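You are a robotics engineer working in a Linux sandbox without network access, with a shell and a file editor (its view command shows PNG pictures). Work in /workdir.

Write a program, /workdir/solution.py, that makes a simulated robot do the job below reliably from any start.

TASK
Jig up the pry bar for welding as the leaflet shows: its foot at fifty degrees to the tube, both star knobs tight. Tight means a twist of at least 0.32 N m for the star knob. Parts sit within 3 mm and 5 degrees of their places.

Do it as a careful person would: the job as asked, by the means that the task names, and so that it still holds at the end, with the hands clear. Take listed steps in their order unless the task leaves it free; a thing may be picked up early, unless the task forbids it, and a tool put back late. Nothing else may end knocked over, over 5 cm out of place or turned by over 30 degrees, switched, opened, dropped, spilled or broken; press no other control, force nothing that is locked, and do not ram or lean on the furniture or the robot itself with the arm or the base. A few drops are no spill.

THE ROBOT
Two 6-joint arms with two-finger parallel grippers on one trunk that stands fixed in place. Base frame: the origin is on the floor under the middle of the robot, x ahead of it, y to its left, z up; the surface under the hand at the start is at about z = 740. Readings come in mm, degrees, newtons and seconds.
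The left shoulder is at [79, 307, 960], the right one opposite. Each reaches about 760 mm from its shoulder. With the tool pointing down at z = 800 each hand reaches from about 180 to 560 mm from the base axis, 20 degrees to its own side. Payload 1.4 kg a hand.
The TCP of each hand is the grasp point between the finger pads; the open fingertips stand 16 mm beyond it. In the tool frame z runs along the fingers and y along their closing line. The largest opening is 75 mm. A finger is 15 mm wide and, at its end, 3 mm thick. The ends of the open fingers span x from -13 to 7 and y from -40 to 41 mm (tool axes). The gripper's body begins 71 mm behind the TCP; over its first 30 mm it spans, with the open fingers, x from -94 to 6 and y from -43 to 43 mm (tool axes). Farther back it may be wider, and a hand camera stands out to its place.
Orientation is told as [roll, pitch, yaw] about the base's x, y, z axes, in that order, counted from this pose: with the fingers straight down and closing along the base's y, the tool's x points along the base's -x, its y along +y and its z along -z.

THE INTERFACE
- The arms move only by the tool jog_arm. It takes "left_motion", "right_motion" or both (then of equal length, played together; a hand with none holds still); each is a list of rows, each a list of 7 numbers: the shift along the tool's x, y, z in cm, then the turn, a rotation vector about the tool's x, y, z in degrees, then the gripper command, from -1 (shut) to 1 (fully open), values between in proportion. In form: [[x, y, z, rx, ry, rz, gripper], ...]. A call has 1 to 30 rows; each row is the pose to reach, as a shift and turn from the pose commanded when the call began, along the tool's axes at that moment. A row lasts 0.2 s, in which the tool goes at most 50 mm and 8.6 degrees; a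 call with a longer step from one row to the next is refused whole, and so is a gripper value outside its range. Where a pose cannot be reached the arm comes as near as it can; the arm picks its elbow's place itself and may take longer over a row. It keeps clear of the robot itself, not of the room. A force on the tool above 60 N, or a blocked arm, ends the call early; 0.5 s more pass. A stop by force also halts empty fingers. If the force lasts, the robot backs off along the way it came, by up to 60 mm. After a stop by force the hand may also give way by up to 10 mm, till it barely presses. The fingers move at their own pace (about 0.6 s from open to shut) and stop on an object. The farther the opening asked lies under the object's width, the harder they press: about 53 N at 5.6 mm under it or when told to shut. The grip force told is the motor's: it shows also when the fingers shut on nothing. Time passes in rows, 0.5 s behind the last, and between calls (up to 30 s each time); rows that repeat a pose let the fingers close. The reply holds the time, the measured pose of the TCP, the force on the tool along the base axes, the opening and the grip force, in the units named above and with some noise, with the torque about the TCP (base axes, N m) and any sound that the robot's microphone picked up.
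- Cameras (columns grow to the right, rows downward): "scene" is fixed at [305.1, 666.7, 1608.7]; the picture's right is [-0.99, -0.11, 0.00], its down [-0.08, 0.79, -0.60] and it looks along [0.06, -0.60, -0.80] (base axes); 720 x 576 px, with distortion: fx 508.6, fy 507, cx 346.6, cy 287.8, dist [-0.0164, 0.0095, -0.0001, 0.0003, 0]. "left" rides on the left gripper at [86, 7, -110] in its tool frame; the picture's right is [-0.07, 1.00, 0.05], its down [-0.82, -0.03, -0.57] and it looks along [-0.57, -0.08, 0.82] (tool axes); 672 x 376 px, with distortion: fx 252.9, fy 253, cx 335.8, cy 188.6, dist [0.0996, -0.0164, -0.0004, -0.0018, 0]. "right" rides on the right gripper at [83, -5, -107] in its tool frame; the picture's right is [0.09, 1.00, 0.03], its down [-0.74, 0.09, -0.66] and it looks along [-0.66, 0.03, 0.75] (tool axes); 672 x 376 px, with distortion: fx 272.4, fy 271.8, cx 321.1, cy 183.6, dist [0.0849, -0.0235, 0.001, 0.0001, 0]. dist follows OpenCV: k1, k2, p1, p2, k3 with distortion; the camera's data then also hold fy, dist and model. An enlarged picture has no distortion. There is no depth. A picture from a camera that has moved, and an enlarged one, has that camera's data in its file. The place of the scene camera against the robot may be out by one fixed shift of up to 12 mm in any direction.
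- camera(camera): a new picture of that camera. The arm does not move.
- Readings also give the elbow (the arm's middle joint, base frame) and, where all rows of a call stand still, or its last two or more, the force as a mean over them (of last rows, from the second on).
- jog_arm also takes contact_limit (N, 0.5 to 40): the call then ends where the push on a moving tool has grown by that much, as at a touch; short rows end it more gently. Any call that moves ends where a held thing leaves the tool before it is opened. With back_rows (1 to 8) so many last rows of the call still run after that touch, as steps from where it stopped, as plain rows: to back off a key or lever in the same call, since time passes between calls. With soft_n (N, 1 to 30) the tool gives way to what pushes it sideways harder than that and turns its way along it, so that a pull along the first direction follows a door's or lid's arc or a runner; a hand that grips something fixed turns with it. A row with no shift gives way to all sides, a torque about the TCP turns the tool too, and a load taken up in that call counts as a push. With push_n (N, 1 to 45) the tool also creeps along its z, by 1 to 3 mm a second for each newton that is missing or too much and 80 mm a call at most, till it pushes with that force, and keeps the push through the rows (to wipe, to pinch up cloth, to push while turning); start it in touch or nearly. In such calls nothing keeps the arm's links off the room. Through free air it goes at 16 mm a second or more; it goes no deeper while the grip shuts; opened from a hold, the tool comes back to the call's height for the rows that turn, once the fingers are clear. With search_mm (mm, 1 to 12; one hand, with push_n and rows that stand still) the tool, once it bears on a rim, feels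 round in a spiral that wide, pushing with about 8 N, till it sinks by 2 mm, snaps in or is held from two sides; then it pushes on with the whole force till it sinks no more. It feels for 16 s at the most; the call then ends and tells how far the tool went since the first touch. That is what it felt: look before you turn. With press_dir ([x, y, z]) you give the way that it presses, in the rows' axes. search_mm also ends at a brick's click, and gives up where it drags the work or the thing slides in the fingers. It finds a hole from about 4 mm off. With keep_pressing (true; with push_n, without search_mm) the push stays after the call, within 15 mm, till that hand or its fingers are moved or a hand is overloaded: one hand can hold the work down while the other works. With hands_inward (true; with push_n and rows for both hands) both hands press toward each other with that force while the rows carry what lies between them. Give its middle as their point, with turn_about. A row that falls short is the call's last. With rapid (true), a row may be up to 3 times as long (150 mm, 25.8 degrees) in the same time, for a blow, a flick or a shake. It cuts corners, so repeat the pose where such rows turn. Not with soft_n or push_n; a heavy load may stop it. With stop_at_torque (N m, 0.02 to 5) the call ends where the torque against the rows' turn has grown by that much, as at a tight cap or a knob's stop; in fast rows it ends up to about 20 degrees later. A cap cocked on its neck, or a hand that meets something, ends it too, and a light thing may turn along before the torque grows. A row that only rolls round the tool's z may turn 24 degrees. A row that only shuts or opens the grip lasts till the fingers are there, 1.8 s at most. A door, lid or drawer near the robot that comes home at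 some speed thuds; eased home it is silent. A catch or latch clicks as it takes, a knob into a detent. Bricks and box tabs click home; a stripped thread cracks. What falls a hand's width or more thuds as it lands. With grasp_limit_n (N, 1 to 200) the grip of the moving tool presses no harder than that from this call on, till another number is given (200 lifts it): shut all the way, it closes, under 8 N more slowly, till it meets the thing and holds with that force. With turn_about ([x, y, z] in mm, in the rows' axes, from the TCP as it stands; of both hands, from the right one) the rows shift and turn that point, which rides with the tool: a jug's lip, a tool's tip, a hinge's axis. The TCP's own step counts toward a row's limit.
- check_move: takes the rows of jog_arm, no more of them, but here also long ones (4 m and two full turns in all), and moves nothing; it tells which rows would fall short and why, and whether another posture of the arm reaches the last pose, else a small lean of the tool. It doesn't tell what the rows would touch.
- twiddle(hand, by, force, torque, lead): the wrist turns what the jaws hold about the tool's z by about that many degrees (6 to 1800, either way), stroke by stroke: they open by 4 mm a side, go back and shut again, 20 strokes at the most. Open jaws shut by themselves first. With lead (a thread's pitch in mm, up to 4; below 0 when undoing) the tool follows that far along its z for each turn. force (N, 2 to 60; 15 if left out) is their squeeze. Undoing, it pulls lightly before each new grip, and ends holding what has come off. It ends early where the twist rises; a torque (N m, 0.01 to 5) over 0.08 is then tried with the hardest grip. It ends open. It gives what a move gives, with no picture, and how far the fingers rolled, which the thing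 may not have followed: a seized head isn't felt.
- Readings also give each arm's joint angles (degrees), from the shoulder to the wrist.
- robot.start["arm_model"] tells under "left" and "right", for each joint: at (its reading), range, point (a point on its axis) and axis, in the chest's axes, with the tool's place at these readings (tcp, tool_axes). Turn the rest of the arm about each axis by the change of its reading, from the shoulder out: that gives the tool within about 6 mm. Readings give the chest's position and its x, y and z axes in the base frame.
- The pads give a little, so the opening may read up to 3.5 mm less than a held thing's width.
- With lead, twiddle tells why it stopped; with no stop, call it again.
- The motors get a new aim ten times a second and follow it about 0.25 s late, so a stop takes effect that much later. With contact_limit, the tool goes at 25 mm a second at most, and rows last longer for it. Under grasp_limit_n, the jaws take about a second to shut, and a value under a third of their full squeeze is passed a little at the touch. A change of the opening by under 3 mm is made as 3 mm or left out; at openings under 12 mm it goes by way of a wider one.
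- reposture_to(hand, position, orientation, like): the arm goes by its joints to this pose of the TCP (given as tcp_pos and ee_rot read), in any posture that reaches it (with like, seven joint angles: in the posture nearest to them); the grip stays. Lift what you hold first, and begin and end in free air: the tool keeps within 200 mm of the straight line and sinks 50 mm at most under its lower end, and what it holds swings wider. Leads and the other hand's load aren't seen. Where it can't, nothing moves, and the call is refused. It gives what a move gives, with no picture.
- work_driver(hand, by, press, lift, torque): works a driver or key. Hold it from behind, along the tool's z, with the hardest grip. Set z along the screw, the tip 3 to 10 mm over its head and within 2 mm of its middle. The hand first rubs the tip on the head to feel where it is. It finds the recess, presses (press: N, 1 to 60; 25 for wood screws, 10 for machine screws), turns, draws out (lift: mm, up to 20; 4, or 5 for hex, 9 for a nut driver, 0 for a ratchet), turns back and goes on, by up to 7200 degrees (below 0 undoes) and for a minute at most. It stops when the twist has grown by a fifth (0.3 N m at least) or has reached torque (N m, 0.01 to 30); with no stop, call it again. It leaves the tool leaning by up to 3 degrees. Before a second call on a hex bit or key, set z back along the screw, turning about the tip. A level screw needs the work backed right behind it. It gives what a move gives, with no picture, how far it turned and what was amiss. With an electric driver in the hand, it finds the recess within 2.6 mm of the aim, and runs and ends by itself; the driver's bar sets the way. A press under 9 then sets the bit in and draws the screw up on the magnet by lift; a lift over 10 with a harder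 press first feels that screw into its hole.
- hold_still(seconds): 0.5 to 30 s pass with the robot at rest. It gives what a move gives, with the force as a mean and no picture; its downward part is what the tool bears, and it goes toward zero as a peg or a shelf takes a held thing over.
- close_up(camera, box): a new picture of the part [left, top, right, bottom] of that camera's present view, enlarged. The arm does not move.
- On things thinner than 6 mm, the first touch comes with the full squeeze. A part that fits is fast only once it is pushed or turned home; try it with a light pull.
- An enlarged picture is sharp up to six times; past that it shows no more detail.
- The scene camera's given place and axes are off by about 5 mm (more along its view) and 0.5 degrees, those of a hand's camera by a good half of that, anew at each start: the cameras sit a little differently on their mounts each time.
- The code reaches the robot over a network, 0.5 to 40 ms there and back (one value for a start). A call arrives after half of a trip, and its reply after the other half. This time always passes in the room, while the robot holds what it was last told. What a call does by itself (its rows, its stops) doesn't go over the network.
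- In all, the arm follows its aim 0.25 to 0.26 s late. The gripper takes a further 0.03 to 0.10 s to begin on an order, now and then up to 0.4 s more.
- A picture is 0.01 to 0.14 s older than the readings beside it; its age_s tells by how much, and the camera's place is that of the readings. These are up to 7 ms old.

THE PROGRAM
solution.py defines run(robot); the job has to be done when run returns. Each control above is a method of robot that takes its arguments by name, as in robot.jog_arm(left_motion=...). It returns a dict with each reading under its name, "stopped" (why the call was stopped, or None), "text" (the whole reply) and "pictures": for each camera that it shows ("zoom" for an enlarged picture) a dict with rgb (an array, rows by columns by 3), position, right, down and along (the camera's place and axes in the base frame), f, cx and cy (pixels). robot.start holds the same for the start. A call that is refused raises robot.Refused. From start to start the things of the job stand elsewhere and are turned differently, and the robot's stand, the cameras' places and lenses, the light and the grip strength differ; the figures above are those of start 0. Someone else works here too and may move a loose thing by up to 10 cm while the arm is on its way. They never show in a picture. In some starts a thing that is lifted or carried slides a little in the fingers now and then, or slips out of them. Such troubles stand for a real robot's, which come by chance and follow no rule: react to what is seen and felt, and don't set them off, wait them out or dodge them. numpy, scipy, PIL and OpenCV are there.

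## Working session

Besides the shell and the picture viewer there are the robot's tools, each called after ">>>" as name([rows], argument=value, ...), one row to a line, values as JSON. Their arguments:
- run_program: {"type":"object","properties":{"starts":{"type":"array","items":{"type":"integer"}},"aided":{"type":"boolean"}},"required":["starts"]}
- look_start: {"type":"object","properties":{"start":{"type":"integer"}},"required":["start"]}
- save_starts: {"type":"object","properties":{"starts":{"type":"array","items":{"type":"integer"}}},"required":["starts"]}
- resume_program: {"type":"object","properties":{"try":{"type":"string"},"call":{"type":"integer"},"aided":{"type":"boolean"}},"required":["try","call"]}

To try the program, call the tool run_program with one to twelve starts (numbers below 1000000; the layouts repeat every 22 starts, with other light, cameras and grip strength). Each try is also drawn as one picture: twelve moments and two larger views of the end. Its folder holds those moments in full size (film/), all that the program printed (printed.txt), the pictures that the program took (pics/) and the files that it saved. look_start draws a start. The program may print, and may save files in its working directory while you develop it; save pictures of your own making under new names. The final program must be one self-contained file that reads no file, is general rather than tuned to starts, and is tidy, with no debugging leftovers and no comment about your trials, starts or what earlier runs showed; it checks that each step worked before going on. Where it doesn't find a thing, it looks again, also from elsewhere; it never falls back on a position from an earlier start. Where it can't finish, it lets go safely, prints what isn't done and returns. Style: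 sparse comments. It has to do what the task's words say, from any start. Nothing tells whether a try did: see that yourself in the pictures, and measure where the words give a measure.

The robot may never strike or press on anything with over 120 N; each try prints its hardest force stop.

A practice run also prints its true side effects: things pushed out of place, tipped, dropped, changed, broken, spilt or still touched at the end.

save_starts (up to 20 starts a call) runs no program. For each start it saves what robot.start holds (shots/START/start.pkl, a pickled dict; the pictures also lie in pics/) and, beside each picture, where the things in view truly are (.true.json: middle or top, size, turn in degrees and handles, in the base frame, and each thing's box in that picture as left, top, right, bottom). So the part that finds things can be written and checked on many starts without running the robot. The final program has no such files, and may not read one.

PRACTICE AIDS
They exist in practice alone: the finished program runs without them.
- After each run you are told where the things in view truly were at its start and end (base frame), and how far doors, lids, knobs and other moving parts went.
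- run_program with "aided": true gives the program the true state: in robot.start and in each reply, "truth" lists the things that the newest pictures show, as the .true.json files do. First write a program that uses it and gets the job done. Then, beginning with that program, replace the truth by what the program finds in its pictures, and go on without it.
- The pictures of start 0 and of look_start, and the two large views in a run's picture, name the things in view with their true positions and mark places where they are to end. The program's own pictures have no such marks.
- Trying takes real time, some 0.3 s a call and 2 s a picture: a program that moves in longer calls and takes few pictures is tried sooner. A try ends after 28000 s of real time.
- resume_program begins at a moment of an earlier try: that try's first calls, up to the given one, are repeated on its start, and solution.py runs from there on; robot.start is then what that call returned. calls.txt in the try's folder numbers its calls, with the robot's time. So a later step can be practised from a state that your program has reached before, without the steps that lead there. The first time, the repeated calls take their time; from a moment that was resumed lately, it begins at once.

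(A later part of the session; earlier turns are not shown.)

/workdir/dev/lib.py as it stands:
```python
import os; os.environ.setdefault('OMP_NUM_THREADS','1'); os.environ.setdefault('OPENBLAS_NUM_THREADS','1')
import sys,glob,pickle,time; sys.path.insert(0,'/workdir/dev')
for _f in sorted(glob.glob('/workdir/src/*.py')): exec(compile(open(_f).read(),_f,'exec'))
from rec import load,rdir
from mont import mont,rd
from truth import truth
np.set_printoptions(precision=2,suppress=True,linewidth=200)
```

>>> run_program(starts=[47,48,52,54,55,58,59,60], aided=true)

```text
start 47: the program ran to its end; ended at 1205 s after 904 calls; force stops 0; side effects: none; picture: runs/032_start47/film.png
truly, at the start (base frame, mm): jig plate middle [433.0, 184.0, 779.0], turned -98.0 degrees; stop pin middle [313.0, -40.0, 761.0], turned -128.0 degrees; stop pin middle [247.0, -51.0, 761.0], turned -47.0 degrees; stop pin middle [237.0, -242.0, 761.0], turned -161.0 degrees; tube saddle middle [360.0, -105.0, 764.0], turned 101.0 degrees; clamp strap middle [485.0, -145.0, 775.0], turned -79.0 degrees; tube saddle middle [445.0, -89.0, 764.0], turned 101.0 degrees; clamp strap middle [497.0, -207.0, 775.0], turned -79.0 degrees; copper chill block middle [521.0, -75.0, 758.0], turned -111.0 degrees; angle block middle [383.0, -215.0, 763.0], turned -79.0 degrees; handle tube middle [457.0, 596.0, 771.0], turned -3.0 degrees; steel sleeve middle [435.0, 510.0, 766.0], turned -42.0 degrees; forged bar foot middle [338.0, 477.0, 771.0], turned 19.0 degrees; star knob middle [516.0, 515.0, 760.0], turned -177.0 degrees; star knob middle [585.0, 489.0, 760.0], turned 119.0 degrees; jig parts board middle [414.0, -159.0, 764.0], turned -79.0 degrees
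truly, at the end (base frame, mm): jig plate middle [433.0, 184.0, 779.0], turned -98.0 degrees; stop pin middle [412.0, 365.0, 773.0], turned -54.0 degrees; stop pin middle [335.0, 112.0, 773.0], turned -71.0 degrees; stop pin middle [379.0, 40.0, 773.0], turned -97.0 degrees; tube saddle middle [404.0, 310.0, 772.0], turned -98.0 degrees; clamp strap middle [439.0, 305.0, 782.0], turned -98.0 degrees; tube saddle middle [392.0, 224.0, 772.0], turned -98.0 degrees; clamp strap middle [427.0, 219.0, 782.0], turned -98.0 degrees; copper chill block middle [382.0, 161.0, 765.0], turned -75.0 degrees; angle block middle [425.0, 69.0, 771.0], turned -98.0 degrees; handle tube middle [391.0, 213.0, 788.0], turned -97.0 degrees; steel sleeve middle [384.0, 162.0, 795.0], turned 92.0 degrees; forged bar foot middle [382.0, 57.0, 785.0], turned -48.0 degrees; star knob middle [444.0, 304.0, 818.0], turned -89.0 degrees; star knob middle [432.0, 218.0, 818.0], turned 110.0 degrees; jig parts board middle [414.0, -158.0, 764.0], turned -79.0 degrees

start 48: the program ran to its end; ended at 1196 s after 1012 calls; force stops 0; side effects: none; picture: runs/032_start48/film.png
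truly, at the start (base frame, mm): jig plate middle [533.0, 104.0, 789.0], turned -87.0 degrees; stop pin middle [322.0, -174.0, 771.0], turned 170.0 degrees; stop pin middle [435.0, -328.0, 771.0], turned 11.0 degrees; stop pin middle [628.0, -323.0, 771.0], turned 39.0 degrees; tube saddle middle [470.0, -161.0, 774.0], turned 69.0 degrees; clamp strap middle [545.0, -262.0, 784.0], turned -115.0 degrees; tube saddle middle [545.0, -196.0, 774.0], turned 65.0 degrees; clamp strap middle [529.0, -370.0, 771.0], turned -158.0 degrees; copper chill block middle [612.0, -227.0, 768.0], turned -134.0 degrees; angle block middle [427.0, -259.0, 773.0], turned -115.0 degrees; handle tube middle [579.0, 497.0, 782.0], turned -16.0 degrees; steel sleeve middle [557.0, 391.0, 777.0], turned 75.0 degrees; forged bar foot middle [518.0, 450.0, 782.0], turned -8.0 degrees; star knob middle [630.0, 358.0, 771.0], turned -42.0 degrees; star knob middle [673.0, 326.0, 771.0], turned -14.0 degrees; jig parts board middle [482.0, -233.0, 774.0], turned -115.0 degrees
truly, at the end (base frame, mm): jig plate middle [533.0, 105.0, 789.0], turned -87.0 degrees; stop pin middle [454.0, 20.0, 783.0], turned -41.0 degrees; stop pin middle [508.0, -40.0, 783.0], turned -101.0 degrees; stop pin middle [480.0, 271.0, 783.0], turned 23.0 degrees; tube saddle middle [483.0, 218.0, 781.0], turned 93.0 degrees; clamp strap middle [521.0, 137.0, 791.0], turned -87.0 degrees; tube saddle middle [487.0, 134.0, 781.0], turned 93.0 degrees; clamp strap middle [517.0, 219.0, 791.0], turned -87.0 degrees; copper chill block middle [490.0, 75.0, 775.0], turned -160.0 degrees; angle block middle [546.0, -5.0, 780.0], turned -87.0 degrees; handle tube middle [488.0, 125.0, 797.0], turned -87.0 degrees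; steel sleeve middle [490.0, 76.0, 803.0], turned -53.0 degrees; forged bar foot middle [507.0, -22.0, 794.0], turned -37.0 degrees; star knob middle [521.0, 219.0, 825.0], turned -104.0 degrees; star knob middle [525.0, 137.0, 825.0], turned -43.0 degrees; jig parts board middle [481.0, -233.0, 774.0], turned -115.0 degrees

start 52: the program ran to its end; ended at 1457 s after 1171 calls; force stops 0; side effects: none; picture: runs/032_start52/film.png
truly, at the start (base frame, mm): jig plate middle [460.0, -6.0, 784.0], turned -99.0 degrees; stop pin middle [252.0, -235.0, 765.0], turned 118.0 degrees; stop pin middle [308.0, -163.0, 753.0], turned 170.0 degrees; stop pin middle [456.0, -490.0, 753.0], turned 168.0 degrees; tube saddle middle [374.0, -260.0, 769.0], turned -109.0 degrees; clamp strap middle [471.0, -349.0, 779.0], turned -104.0 degrees; tube saddle middle [458.0, -281.0, 769.0], turned 76.0 degrees; clamp strap middle [456.0, -410.0, 779.0], turned -104.0 degrees; copper chill block middle [533.0, -300.0, 763.0], turned -72.0 degrees; angle block middle [303.0, -473.0, 760.0], turned -7.0 degrees; handle tube middle [577.0, 362.0, 778.0], turned 170.0 degrees; steel sleeve middle [565.0, 289.0, 772.0], turned 159.0 degrees; forged bar foot middle [400.0, 280.0, 777.0], turned 53.0 degrees; star knob middle [635.0, 251.0, 766.0], turned -22.0 degrees; star knob middle [703.0, 259.0, 766.0], turned -138.0 degrees; jig parts board middle [401.0, -331.0, 769.0], turned -104.0 degrees
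truly, at the end (base frame, mm): jig plate middle [460.0, -6.0, 784.0], turned -99.0 degrees; stop pin middle [362.0, -76.0, 778.0], turned 143.0 degrees; stop pin middle [405.0, -149.0, 778.0], turned 120.0 degrees; stop pin middle [441.0, 175.0, 778.0], turned 168.0 degrees; tube saddle middle [433.0, 120.0, 777.0], turned -98.0 degrees; clamp strap middle [455.0, 29.0, 787.0], turned -98.0 degrees; tube saddle middle [420.0, 34.0, 777.0], turned 82.0 degrees; clamp strap middle [468.0, 115.0, 787.0], turned -99.0 degrees; angle block middle [451.0, -121.0, 776.0], turned -99.0 degrees; handle tube middle [419.0, 24.0, 793.0], turned -98.0 degrees; steel sleeve middle [412.0, -27.0, 800.0], turned 71.0 degrees; forged bar foot middle [408.0, -130.0, 790.0], turned -49.0 degrees; star knob middle [473.0, 114.0, 822.0], turned -124.0 degrees; star knob middle [460.0, 28.0, 822.0], turned -164.0 degrees; jig parts board middle [399.0, -331.0, 769.0], turned -104.0 degrees

start 54: the program ran to its end; ended at 1419 s after 1101 calls; force stops 0; side effects: none; picture: runs/032_start54/film.png
truly, at the start (base frame, mm): jig plate middle [525.0, 102.0, 788.0], turned -74.0 degrees; stop pin middle [554.0, -112.0, 769.0], turned -104.0 degrees; stop pin middle [469.0, -279.0, 774.0], turned -169.0 degrees; stop pin middle [504.0, -137.0, 769.0], turned -129.0 degrees; tube saddle middle [394.0, -163.0, 767.0], turned 2.0 degrees; clamp strap middle [649.0, -204.0, 783.0], turned -63.0 degrees; tube saddle middle [594.0, -161.0, 772.0], turned 117.0 degrees; clamp strap middle [677.0, -261.0, 783.0], turned -63.0 degrees; copper chill block middle [664.0, -126.0, 766.0], turned -157.0 degrees; angle block middle [443.0, -376.0, 763.0], turned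 -48.0 degrees; handle tube middle [366.0, 471.0, 781.0], turned 179.0 degrees; steel sleeve middle [417.0, 358.0, 776.0], turned 30.0 degrees; forged bar foot middle [292.0, 310.0, 780.0], turned 79.0 degrees; star knob middle [452.0, 391.0, 769.0], turned -89.0 degrees; star knob middle [523.0, 421.0, 769.0], turned -166.0 degrees; bar parts board middle [406.0, 400.0, 759.0], turned -74.0 degrees
truly, at the end (base frame, mm): jig plate middle [526.0, 103.0, 788.0], turned -74.0 degrees; stop pin middle [466.0, -2.0, 782.0], turned 97.0 degrees; stop pin middle [433.0, 262.0, 782.0], turned 161.0 degrees; stop pin middle [535.0, -51.0, 782.0], turned 81.0 degrees; tube saddle middle [448.0, 207.0, 780.0], turned 107.0 degrees; clamp strap middle [506.0, 133.0, 791.0], turned -75.0 degrees; tube saddle middle [472.0, 123.0, 780.0], turned 107.0 degrees; clamp strap middle [483.0, 217.0, 791.0], turned -74.0 degrees; copper chill block middle [489.0, 62.0, 774.0], turned -91.0 degrees; angle block middle [566.0, -6.0, 779.0], turned -74.0 degrees; handle tube middle [476.0, 113.0, 797.0], turned -73.0 degrees; steel sleeve middle [491.0, 63.0, 804.0], turned -3.0 degrees; forged bar foot middle [530.0, -34.0, 794.0], turned -25.0 degrees; star knob middle [511.0, 134.0, 826.0], turned -81.0 degrees; star knob middle [488.0, 218.0, 826.0], turned -160.0 degrees; blanket middle [550.0, 730.0, 769.0], its own corners [[471.0, 707.0, 750.0], [587.0, 672.0, 748.0], [657.0, 662.0, 748.0], [581.0, 830.0, 748.0]], 18% lying open

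start 55: the program ran to its end; ended at 821 s after 796 calls; force stops 0; side effects: the hand isn't clear of jig strap0; picture: runs/032_start55/film.png
truly, at the start (base frame, mm): jig plate middle [466.0, 38.0, 781.0], turned 94.0 degrees; stop pin middle [257.0, -133.0, 761.0], turned -6.0 degrees; stop pin middle [570.0, -403.0, 748.0], turned -110.0 degrees; stop pin middle [251.0, -260.0, 779.0], turned -88.0 degrees; tube saddle middle [229.0, -353.0, 758.0], turned 105.0 degrees; clamp strap middle [528.0, -321.0, 754.0], turned -112.0 degrees; tube saddle middle [476.0, -236.0, 764.0], turned 66.0 degrees; clamp strap middle [451.0, -367.0, 775.0], turned -114.0 degrees; copper chill block middle [549.0, -268.0, 758.0], turned 50.0 degrees; angle block middle [311.0, -401.0, 759.0], turned -5.0 degrees; handle tube middle [510.0, 422.0, 773.0], turned 1.0 degrees; steel sleeve middle [536.0, 353.0, 768.0], turned 162.0 degrees; forged bar foot middle [373.0, 316.0, 773.0], turned 137.0 degrees; star knob middle [570.0, 322.0, 761.0], turned -107.0 degrees; star knob middle [628.0, 321.0, 761.0], turned -1.0 degrees; bar parts board middle [519.0, 368.0, 751.0], turned -99.0 degrees
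truly, at the end (base frame, mm): jig plate middle [466.0, 38.0, 781.0], turned 94.0 degrees; stop pin middle [549.0, 132.0, 774.0], turned 64.0 degrees; stop pin middle [488.0, 195.0, 774.0], turned -102.0 degrees; stop pin middle [527.0, -141.0, 776.0], turned -101.0 degrees; tube saddle middle [516.0, 7.0, 773.0], turned 95.0 degrees; clamp strap middle [310.0, -282.0, 763.0], turned -60.0 degrees; tube saddle middle [523.0, -83.0, 774.0], turned 95.0 degrees; clamp strap middle [451.0, -367.0, 775.0], turned -114.0 degrees; copper chill block middle [511.0, 72.0, 767.0], turned 3.0 degrees; angle block middle [448.0, 156.0, 772.0], turned 94.0 degrees; handle tube middle [515.0, 17.0, 790.0], turned 95.0 degrees; steel sleeve middle [510.0, 70.0, 797.0], turned 80.0 degrees; forged bar foot middle [489.0, 174.0, 787.0], turned 143.0 degrees; star knob middle [570.0, 322.0, 761.0], turned -107.0 degrees; star knob middle [628.0, 321.0, 761.0], turned -1.0 degrees; jig parts board middle [409.0, -278.0, 765.0], turned -114.0 degrees

start 58: the program ran to its end; ended at 871 s after 733 calls; force stops 0; side effects: the hand isn't clear of jig foot; picture: runs/032_start58/film.png
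truly, at the start (base frame, mm): jig plate middle [515.0, 20.0, 773.0], turned -103.0 degrees; stop pin middle [608.0, -401.0, 742.0], turned -103.0 degrees; stop pin middle [497.0, -197.0, 742.0], turned 168.0 degrees; stop pin middle [320.0, -415.0, 754.0], turned 98.0 degrees; tube saddle middle [448.0, -469.0, 746.0], turned -78.0 degrees; clamp strap middle [498.0, -339.0, 768.0], turned -103.0 degrees; tube saddle middle [484.0, -272.0, 757.0], turned 77.0 degrees; clamp strap middle [484.0, -399.0, 768.0], turned -103.0 degrees; copper chill block middle [558.0, -289.0, 751.0], turned -147.0 degrees; angle block middle [378.0, -362.0, 756.0], turned -103.0 degrees; handle tube middle [593.0, 406.0, 767.0], turned -168.0 degrees; steel sleeve middle [591.0, 348.0, 761.0], turned -128.0 degrees; forged bar foot middle [498.0, 328.0, 766.0], turned 169.0 degrees; star knob middle [652.0, 312.0, 755.0], turned 109.0 degrees; star knob middle [711.0, 252.0, 755.0], turned 61.0 degrees; jig parts board middle [428.0, -323.0, 758.0], turned -103.0 degrees
truly, at the end (base frame, mm): jig plate middle [515.0, 20.0, 773.0], turned -103.0 degrees; stop pin middle [452.0, -117.0, 766.0], turned 25.0 degrees; stop pin middle [509.0, 199.0, 766.0], turned -106.0 degrees; stop pin middle [414.0, -43.0, 766.0], turned 152.0 degrees; tube saddle middle [497.0, 146.0, 765.0], turned 78.0 degrees; clamp strap middle [498.0, -339.0, 768.0], turned -103.0 degrees; tube saddle middle [478.0, 63.0, 765.0], turned 78.0 degrees; clamp strap middle [484.0, -399.0, 768.0], turned -103.0 degrees; angle block middle [498.0, -93.0, 764.0], turned -103.0 degrees; handle tube middle [477.0, 52.0, 781.0], turned -102.0 degrees; steel sleeve middle [466.0, 2.0, 788.0], turned -43.0 degrees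; forged bar foot middle [346.0, -366.0, 810.0], turned -173.0 degrees; star knob middle [652.0, 312.0, 755.0], turned 109.0 degrees; star knob middle [711.0, 252.0, 755.0], turned 61.0 degrees; jig parts board middle [428.0, -323.0, 758.0], turned -103.0 degrees; stamping jig base middle [729.0, -491.0, 765.0], turned -104.0 degrees

start 59: the program ran to its end; ended at 868 s after 781 calls; force stops 0; side effects: none; picture: runs/032_start59/film.png
truly, at the start (base frame, mm): jig plate middle [532.0, 15.0, 777.0], turned 80.0 degrees; stop pin middle [291.0, -196.0, 775.0], turned 47.0 degrees; stop pin middle [270.0, -332.0, 775.0], turned 38.0 degrees; stop pin middle [332.0, -156.0, 757.0], turned -180.0 degrees; tube saddle middle [605.0, -436.0, 755.0], turned -124.0 degrees; clamp strap middle [507.0, -317.0, 772.0], turned -100.0 degrees; tube saddle middle [488.0, -246.0, 761.0], turned 80.0 degrees; clamp strap middle [496.0, -383.0, 772.0], turned -100.0 degrees; copper chill block middle [570.0, -260.0, 754.0], turned -141.0 degrees; angle block middle [379.0, -349.0, 759.0], turned -100.0 degrees; handle tube middle [554.0, 430.0, 766.0], turned 18.0 degrees; steel sleeve middle [555.0, 328.0, 762.0], turned -37.0 degrees; forged bar foot middle [445.0, 323.0, 768.0], turned 162.0 degrees; star knob middle [603.0, 322.0, 756.0], turned -42.0 degrees; star knob middle [648.0, 367.0, 756.0], turned 133.0 degrees; jig parts board middle [431.0, -304.0, 761.0], turned -100.0 degrees
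truly, at the end (base frame, mm): jig plate middle [545.0, 8.0, 777.0], turned 82.0 degrees; stop pin middle [601.0, 161.0, 770.0], turned -135.0 degrees; stop pin middle [649.0, 85.0, 770.0], turned 50.0 degrees; stop pin middle [569.0, -185.0, 770.0], turned 49.0 degrees; tube saddle middle [589.0, -34.0, 769.0], turned -99.0 degrees; clamp strap middle [507.0, -318.0, 772.0], turned -100.0 degrees; tube saddle middle [576.0, -126.0, 769.0], turned 83.0 degrees; clamp strap middle [496.0, -383.0, 772.0], turned -100.0 degrees; copper chill block middle [598.0, 32.0, 762.0], turned -103.0 degrees; angle block middle [553.0, 131.0, 768.0], turned 82.0 degrees; handle tube middle [475.0, -265.0, 763.0], turned -12.0 degrees; steel sleeve middle [555.0, 328.0, 762.0], turned -37.0 degrees; forged bar foot middle [445.0, 323.0, 768.0], turned 162.0 degrees; star knob middle [603.0, 322.0, 756.0], turned -42.0 degrees; star knob middle [648.0, 367.0, 756.0], turned 133.0 degrees; jig parts board middle [431.0, -304.0, 761.0], turned -100.0 degrees

start 60: the program ran to its end; ended at 1367 s after 1050 calls; force stops 0; side effects: none; picture: runs/032_start60/film.png
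truly, at the start (base frame, mm): jig plate middle [535.0, 84.0, 782.0], turned -103.0 degrees; stop pin middle [289.0, -321.0, 762.0], turned 178.0 degrees; stop pin middle [352.0, -125.0, 762.0], turned -11.0 degrees; stop pin middle [301.0, -254.0, 762.0], turned -162.0 degrees; tube saddle middle [316.0, -179.0, 760.0], turned -163.0 degrees; clamp strap middle [472.0, -193.0, 777.0], turned -13.0 degrees; tube saddle middle [402.0, -208.0, 766.0], turned 167.0 degrees; clamp strap middle [535.0, -208.0, 777.0], turned -13.0 degrees; copper chill block middle [420.0, -130.0, 759.0], turned 49.0 degrees; angle block middle [496.0, -319.0, 765.0], turned -13.0 degrees; handle tube middle [611.0, 494.0, 775.0], turned 160.0 degrees; steel sleeve middle [654.0, 434.0, 769.0], turned 18.0 degrees; forged bar foot middle [483.0, 399.0, 774.0], turned 60.0 degrees; star knob middle [613.0, 375.0, 763.0], turned -137.0 degrees; star knob middle [686.0, 344.0, 763.0], turned 7.0 degrees; jig parts board middle [455.0, -267.0, 766.0], turned -13.0 degrees
truly, at the end (base frame, mm): jig plate middle [535.0, 84.0, 782.0], turned -103.0 degrees; stop pin middle [467.0, -59.0, 775.0], turned 36.0 degrees; stop pin middle [428.0, 19.0, 775.0], turned 23.0 degrees; stop pin middle [529.0, 272.0, 775.0], turned -32.0 degrees; tube saddle middle [496.0, 129.0, 774.0], turned -102.0 degrees; clamp strap middle [551.0, 208.0, 785.0], turned -102.0 degrees; tube saddle middle [515.0, 216.0, 774.0], turned -102.0 degrees; clamp strap middle [531.0, 121.0, 785.0], turned -103.0 degrees; angle block middle [516.0, -34.0, 773.0], turned -103.0 degrees; handle tube middle [494.0, 117.0, 791.0], turned -102.0 degrees; steel sleeve middle [483.0, 64.0, 798.0], turned 72.0 degrees;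 forged bar foot middle [471.0, -41.0, 788.0], turned -52.0 degrees; star knob middle [557.0, 207.0, 821.0], turned 20.0 degrees; star knob middle [537.0, 119.0, 821.0], turned 128.0 degrees; jig parts board middle [455.0, -267.0, 766.0], turned -13.0 degrees
```

```bash
cd /workdir; ls; ls runs | tail -20; wc -l src/*.py; sort -n /tmp/free.log | head -3; ps aux | grep -i free | head
```

```text
dev
pics
resume.txt
runs
shots
solution.py
src
start0
worlds
025_start56
026_start56
027_start56
028_start56
029_start47
029_start65
030_start65
031_start44
031_start47
031_start48
031_start52
031_start53
032_start47
032_start48
032_start52
032_start54
032_start55
032_start58
032_start59
032_start60
   161 src/a_geom.py
   334 src/b_shapes.py
   540 src/c_vision.py
   215 src/d_arm.py
   343 src/e_room.py
   164 src/f_search.py
   208 src/g_plan.py
   299 src/h_hands.py
   292 src/i_job.py
  2556 total
2044
2063
2079
root         6  0.0  0.0      0     0 ?        I<   Jan04   0:00 [kworker/R-kvfree_rcu_reclaim]
agent     8149  0.0  0.1   5260  4136 ?        S    05:04   0:00 bash -c while true; do free -m | awk "/Mem/{print \$7}"; sleep 10; done
agent     9572  0.0  0.0   4320  2680 ?        S    06:04   0:00 grep -i free
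```

```bash
cd /workdir; cat dev/lg.sh; cat dev/build.sh; cat solution.py; cat dev/trace.py
```

```text
#!/bin/bash
# brief log: hides good looks
for f in /workdir/runs/$1*/log.txt; do echo "== $f"; awk '!(($3=="see" && $6>0.58) || ($3=="jig" && $5>0.65))' $f | cut -c1-${W:-170} | sed 's/  */ /g' | grep -E "${2:-.}"; done
#!/bin/bash
# build.sh final|dev
cd /workdir
if [ "$1" = final ]; then cat src/*.py > solution.py; python3 -m py_compile solution.py && wc -l solution.py
else cat > solution.py <<'E2'
exec(open('/workdir/dev/lib.py').read()); exec(open('/workdir/dev/trace.py').read())
def body(job):
    job.work()
    job.leave()
    ROBOT.camera(camera='scene')
def run(robot): dev_run(robot,body)
E2
fi
exec(open('/workdir/dev/lib.py').read()); exec(open('/workdir/dev/trace.py').read())
def body(job):
    job.work()
    job.leave()
    ROBOT.camera(camera='scene')
def run(robot): dev_run(robot,body)
"""Dev-only tracing: exec'd after the sources."""
import io
LOG=None; SHOTS=[]; ROBOT=None; JOB=None; LAST={}
def say(*a): print('%4d %4d'%(ROBOT.n,LAST.get('t',0)),*a,file=LOG)
def wrapm(cls,name,before=None,after=None):
    f=getattr(cls,name)
    @functools.wraps(f)
    def g(*a,**k):
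        if before: before(*a,**k)
        r=f(*a,**k)
        if after: after(r,*a,**k)
        return r
    setattr(cls,name,g)
def _draw(im,v,shape,T,col):
    i,_=shape.visible(apply(inv(T),v.eye)); s=shape
    a=v.project(apply(T,s.points[i]-s.tangents[i]*s.lengths[i,None]*.25)); b=v.project(apply(T,s.points[i]+s.tangents[i]*s.lengths[i,None]*.25))
    for p,q in zip(a,b):
        if max(np.abs(p).max(),np.abs(q).max())<3000: cv2.line(im,tuple(int(x*16) for x in p),tuple(int(x*16) for x in q),col,1,cv2.LINE_AA,4)
def shot(tag,fit,things):
    os.makedirs('o',exist_ok=True); ims=[]
    for v,sh in zip(fit.views,fit.shifts):
        im=v.rgb.copy()
        for t,T in things:
            if t.kind=='plate':
                for p in v.project(apply(T,MARK_POINTS*t.scale)):
                    if np.abs(p).max()<3000: cv2.circle(im,tuple(int(x*16) for x in p),10,(0,255,0),-1,cv2.LINE_AA,4)
            else: _draw(im,v,t.shape,shifted(T,sh),(255,0,255))
        im=cv2.resize(im,(672 if v.arm else 470,376),interpolation=cv2.INTER_AREA)
        ims.append(im)
    if ims:
        im=np.hstack(ims); cv2.putText(im,'%d %s %.2f'%(ROBOT.n,tag,fit.support),(4,22),0,.8,(255,255,0),2); cv2.imwrite('o/%04d_%s.jpg'%(ROBOT.n,tag),im[...,::-1])
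NAMES={'stop pin':'pin','tube saddle':'saddle','clamp strap':'strap','copper chill block':'chill','angle block':'block','handle tube':'tube','steel sleeve':'sleeve','forged bar foot':'foot','star knob':'knob','jig plate':'plate'}
def mid(p,T=None): return apply(p.T if T is None else T,(p.shape.corners.min(0)+p.shape.corners.max(0))/2)
def start_truth(): return [dict(t,kind=NAMES.get(t['name'])) for t in ROBOT.start.get('truth',[])]
def tie_truth(job):
    """the similarity that takes true places into the program's frame"""
    R=job.room; T=start_truth(); pl=[t for t in T if t['kind']=='plate']
    if not pl or hasattr(job,'tie'): return
    s=pl[0]['size'][0]/400; o=np.r_[pl[0]['centre'][:2],pl[0]['foot_top_z'][0]+PLATE_TOP*s]; O=R.plate.T[:3,3].copy(); k=R.plate.scale/s; d=[]
    for p in R.parts:
        c=[np.array(t['centre'])-o for t in T if t['kind']==p.kind]
        if c: c=min(c,key=lambda c:norm(c-mid(p)+O)); d.append(wrap(heading(mid(p)-O)-heading(c)))
    job.tie=(o,O,k*rot(np.median(d)*Z)); say('tie scale %.3f yaw %.1f'%(k,np.median(d)),(O-o).round())
def true_of(part):
    if not hasattr(JOB,'tie') or not hasattr(ROBOT,'start') or not isinstance(vars(ROBOT).get('last'),dict): return None
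    o,O,M=JOB.tie; c=[dict(t,c=O+M@(t['centre']-o)) for t in ROBOT.last.get('truth',[]) if NAMES.get(t['name'])==part.kind]
    return min(c,key=lambda t:norm(t['c']-mid(part))) if c else None
def err(part,T=None):
    t=true_of(part); T=part.T if T is None else T
    return '' if t is None else 'E%s t%d/%d'%(((mid(part,T)-t['c'])@(JOB.room.plate.T[:3,:3] if part.kind!='foot' else T[:3,:3])).round(1),round(angle_between(T[:3,2],Z)),t['tilt'])
def extra(r): return [l[:110] for l in r['text'].split('\n') if not l.startswith(('left_','right_','chest','time','left joints','right joints'))]
class _P(pickle.Pickler):
    def persistent_id(s,o):
        if o is ROBOT: return 'robot'
        if isinstance(o,type) and globals().get(o.__name__) is o and o.__module__==Job.__module__: return o.__name__
class _U(pickle.Unpickler):
    def persistent_load(s,p): return ROBOT if p=='robot' else globals()[p]
def checkpoint(*a,**k):
    if JOB is None: return
    os.makedirs('cp',exist_ok=True); _P(open('cp/%04d.pkl'%ROBOT.n,'wb')).dump({k:v for k,v in vars(JOB).items() if k!='planners'})
def restore(path):
    global JOB
    ROBOT.n=int(path[-8:-4]); JOB=Job.__new__(Job); vars(JOB).update(_U(open(path,'rb')).load()); R=JOB.room; R.shapes=part_shapes(R.plate.scale)
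    for p in R.parts: p.shape=R.shapes[p.kind]
    JOB.set_up(); return JOB
def trace(robot):
    global LOG,ROBOT
    from rec import Rec
    ROBOT=robot if type(robot).__name__=='Replay' else Rec(robot); LOG=open('log.txt','w',buffering=1); cv2.setNumThreads(1)
    def fit_after(r,s,things,views,*a,**k): s.views=views; s.things=[(t,s.motion@t.T) for t in things]; LAST['fit']=s
    wrapm(Fit,'__init__',after=fit_after)
    def job_init(r,s,*a):
        global JOB
        JOB=s
    wrapm(Job,'__init__',after=job_init)
    def rd(r,s,reply):
        LAST['t']=reply['time']; e=extra(reply)
        if e and ROBOT.n: say('   >',s.side[0],' | '.join(e))
    wrapm(Arm,'read',after=rd)
    Trouble.__init__=lambda s,*a:(Exception.__init__(s,*a),say('TROUBLE',a[0]),isinstance(s,Lost) and 'fit' in LAST and shot('lost',LAST['fit'],LAST['fit'].things))[0]
    def loc_b(s,part,*a,**k): LAST['T']=part.T
    def loc_a(fit,s,part,views,spread,sl):
        arm=next((v.arm for v in views if v.arm),None)
        R=arm.tool[:3,:3] if arm else np.eye(3); say('    see',part.kind,arm.side[0] if arm else '-','%.2f'%fit.support,(fit.found/(fit.expected+1)).round(1),'d',((part.centre-apply(LAST['T'],part.shape.centre))@R).round(1),(rotvec(part.T@inv(LAST['T']))@R).round(1),'sc %.1f'%norm(fit.shifts[-1]),'L' if sl>1 else 'S',err(part)); shot(part.kind,fit,[(part,part.T)])
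        if 1:
            pickle.dump(dict(n=ROBOT.n,prior=LAST['T'],spread=spread,true=true_of(part),found=fit.found,held=bool(arm and arm.load is part),kind=part.kind,T=part.T,scale=s.room.plate.scale,slack=sl,views=[dict(jpg=cv2.imencode('.jpg',v.rgb,[1,96])[1],f=v.f,cx=v.middle[0]+.5,cy=v.middle[1]+.5,T=v.T,arm=bool(v.arm),cover=(s.room.standing(part)+v.robot_body).between(part.centre,v.eye,part.shape.radius+15).solids) for v in views]),open('looks.pkl','ab'))
    wrapm(Hands,'locate',loc_b,loc_a)
    def sj(fit,s,arm,*a,**k):
        f=fit or LAST['fit']; p=arm.tool[:3,3]; say('    jig' if fit else '    NOJIG',arm.side[0],'%.2f %d'%(f.support,f.found.sum()),(apply(f.motion,p)-p).round(1),rotvec(f.motion).round(1)); shot('jig',f,f.things)
    wrapm(Hands,'sight_jig',after=sj)
    wrapm(Hands,'follow_jig',lambda s:LAST.update(P=s.room.plate.T),lambda r,s:LAST['P'] is s.room.plate.T or say('PLATE MOVED %.1f mm %.2f deg'%gap(LAST['P'],s.room.plate.T)))
    wrapm(Hands,'pick',lambda s,arm,part,h,l:say(' pick',part.kind,arm.side,'cost %.1f lean %d'%(h.cost,angle_between((h.pose@h.grip)[:3,2],-Z)),part.centre.round(),h.grip[:3,3].round(),h.grip[:3,2].round(1)))
    wrapm(Hands,'grasp',after=lambda r,s,arm,part,grip,width,*a:say('  grasped %.1f of %.1f'%(arm.width,width),(inv(arm.tool)@part.T@grip)[:3,3].round(1)))
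    wrapm(Hands,'hand_over',lambda s,g,*a:(checkpoint(),say(' hand over from',g.side)))
    wrapm(Hands,'seat',lambda s,arm,goal,*a:(checkpoint(),say(' seat',arm.load.kind,arm.side,'lean %d'%angle_between((goal@inv(arm.grip))[:3,2],-Z))))
    wrapm(Hands,'aim',after=lambda r,s,arm,goal,h,*a:setattr(arm.load,'T',arm.tool@arm.grip) or say('  aimed',(inv(goal)@arm.load.T)[:3,3].round(1),rotvec(inv(goal)@arm.load.T).round(1),err(arm.load)))
    def sh(r,arm,*a,**k):
        if 'goal' in LAST and arm.load: LAST['trail'].append('%.1f/%.1f'%(apply(arm.tool@arm.grip-LAST['goal'],arm.load.shape.centre)[2],(arm.tool-arm.tool_at(arm.aim))[2,3]))
    wrapm(Arm,'send',after=sh)
    wrapm(Hands,'lower',lambda s,arm,goal,*a,**k:LAST.update(goal=goal,trail=[]),lambda r,s,arm,goal,*a,**k:(LAST.pop('goal'),say('  lowered' if r<3 else '  BLOCKED',' '.join(LAST['trail']),(inv(goal)@arm.tool@arm.grip)[:3,3].round(1),arm.reply[arm.side+'_force'])))
    wrapm(Hands,'turning_arc',after=lambda r,s,*a:say(' arc',r[0].side,len(r[1]),len(r[1]) and round(angle_between(r[1][0,:3,2],-Z))))
    wrapm(Hands,'stroke',after=lambda r,s,arm,*a:say('  TIGHT' if r else '    stroke',arm.reply[arm.side+'_force'],arm.reply[arm.side+'_ft_torque']))
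    wrapm(Hands,'true_up',lambda *a:say(' true up'))
    def limit(s):
        st=len(s.filled)+len(s.tight); LAST.setdefault('seen',collections.Counter())[st]+=1; LAST.setdefault('t0',ROBOT.start['time'])
        if LAST['seen'][st]>3 or LAST.get('t',0)-LAST['t0']>1650: raise RuntimeError('DEV LIMIT')
    wrapm(Job,'advance',limit); wrapm(Job,'advance',checkpoint)
    wrapm(Job,'put_aside',lambda s:say('PUT ASIDE'))
    wrapm(Job,'take_stock',after=lambda r,s:(say('STOCK boards',len(s.room.fixtures)-2,'missing',missing_kinds(s.room)),tie_truth(s)))
    wrapm(Job,'look_round',after=lambda r,s,c,rad:say('LOOKED',c.round(),round(rad),'missing',missing_kinds(s.room)))
    wrapm(Job,'sits',after=lambda r,s,part,place:say('misfit' if r else 'MISFIT',part.kind,'%.1f mm %.1f deg'%s.misfit(part,place),(apply(inv(s.goals(place)[0]),part.centre)-part.shape.centre).round(1),err(part)))
    return ROBOT
def dev_run(robot,body):
    """Starts afresh, or from the checkpoint named in /workdir/resume.txt when the robot's clock is past zero."""
    import traceback,resource
    r=trace(robot)
    try:
        if robot.start['time']>1: job=restore('/workdir/runs/'+open('/workdir/resume.txt').read().strip())
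        else: job=Job(r); job.get_ready()
        body(job)
    except Exception: say('CRASH',traceback.format_exc(-3) if 'DEV LIMIT' not in traceback.format_exc() else 'DEV LIMIT')
    say('END cpu %d mem %d'%(time.process_time(),resource.getrusage(0).ru_maxrss//1000),len(JOB.filled),len(JOB.tight))
def print(*a,**k):
    import builtins
    if 'file' in k or LOG is None or LOG is sys.stdout: builtins.print(*a,**k)
```

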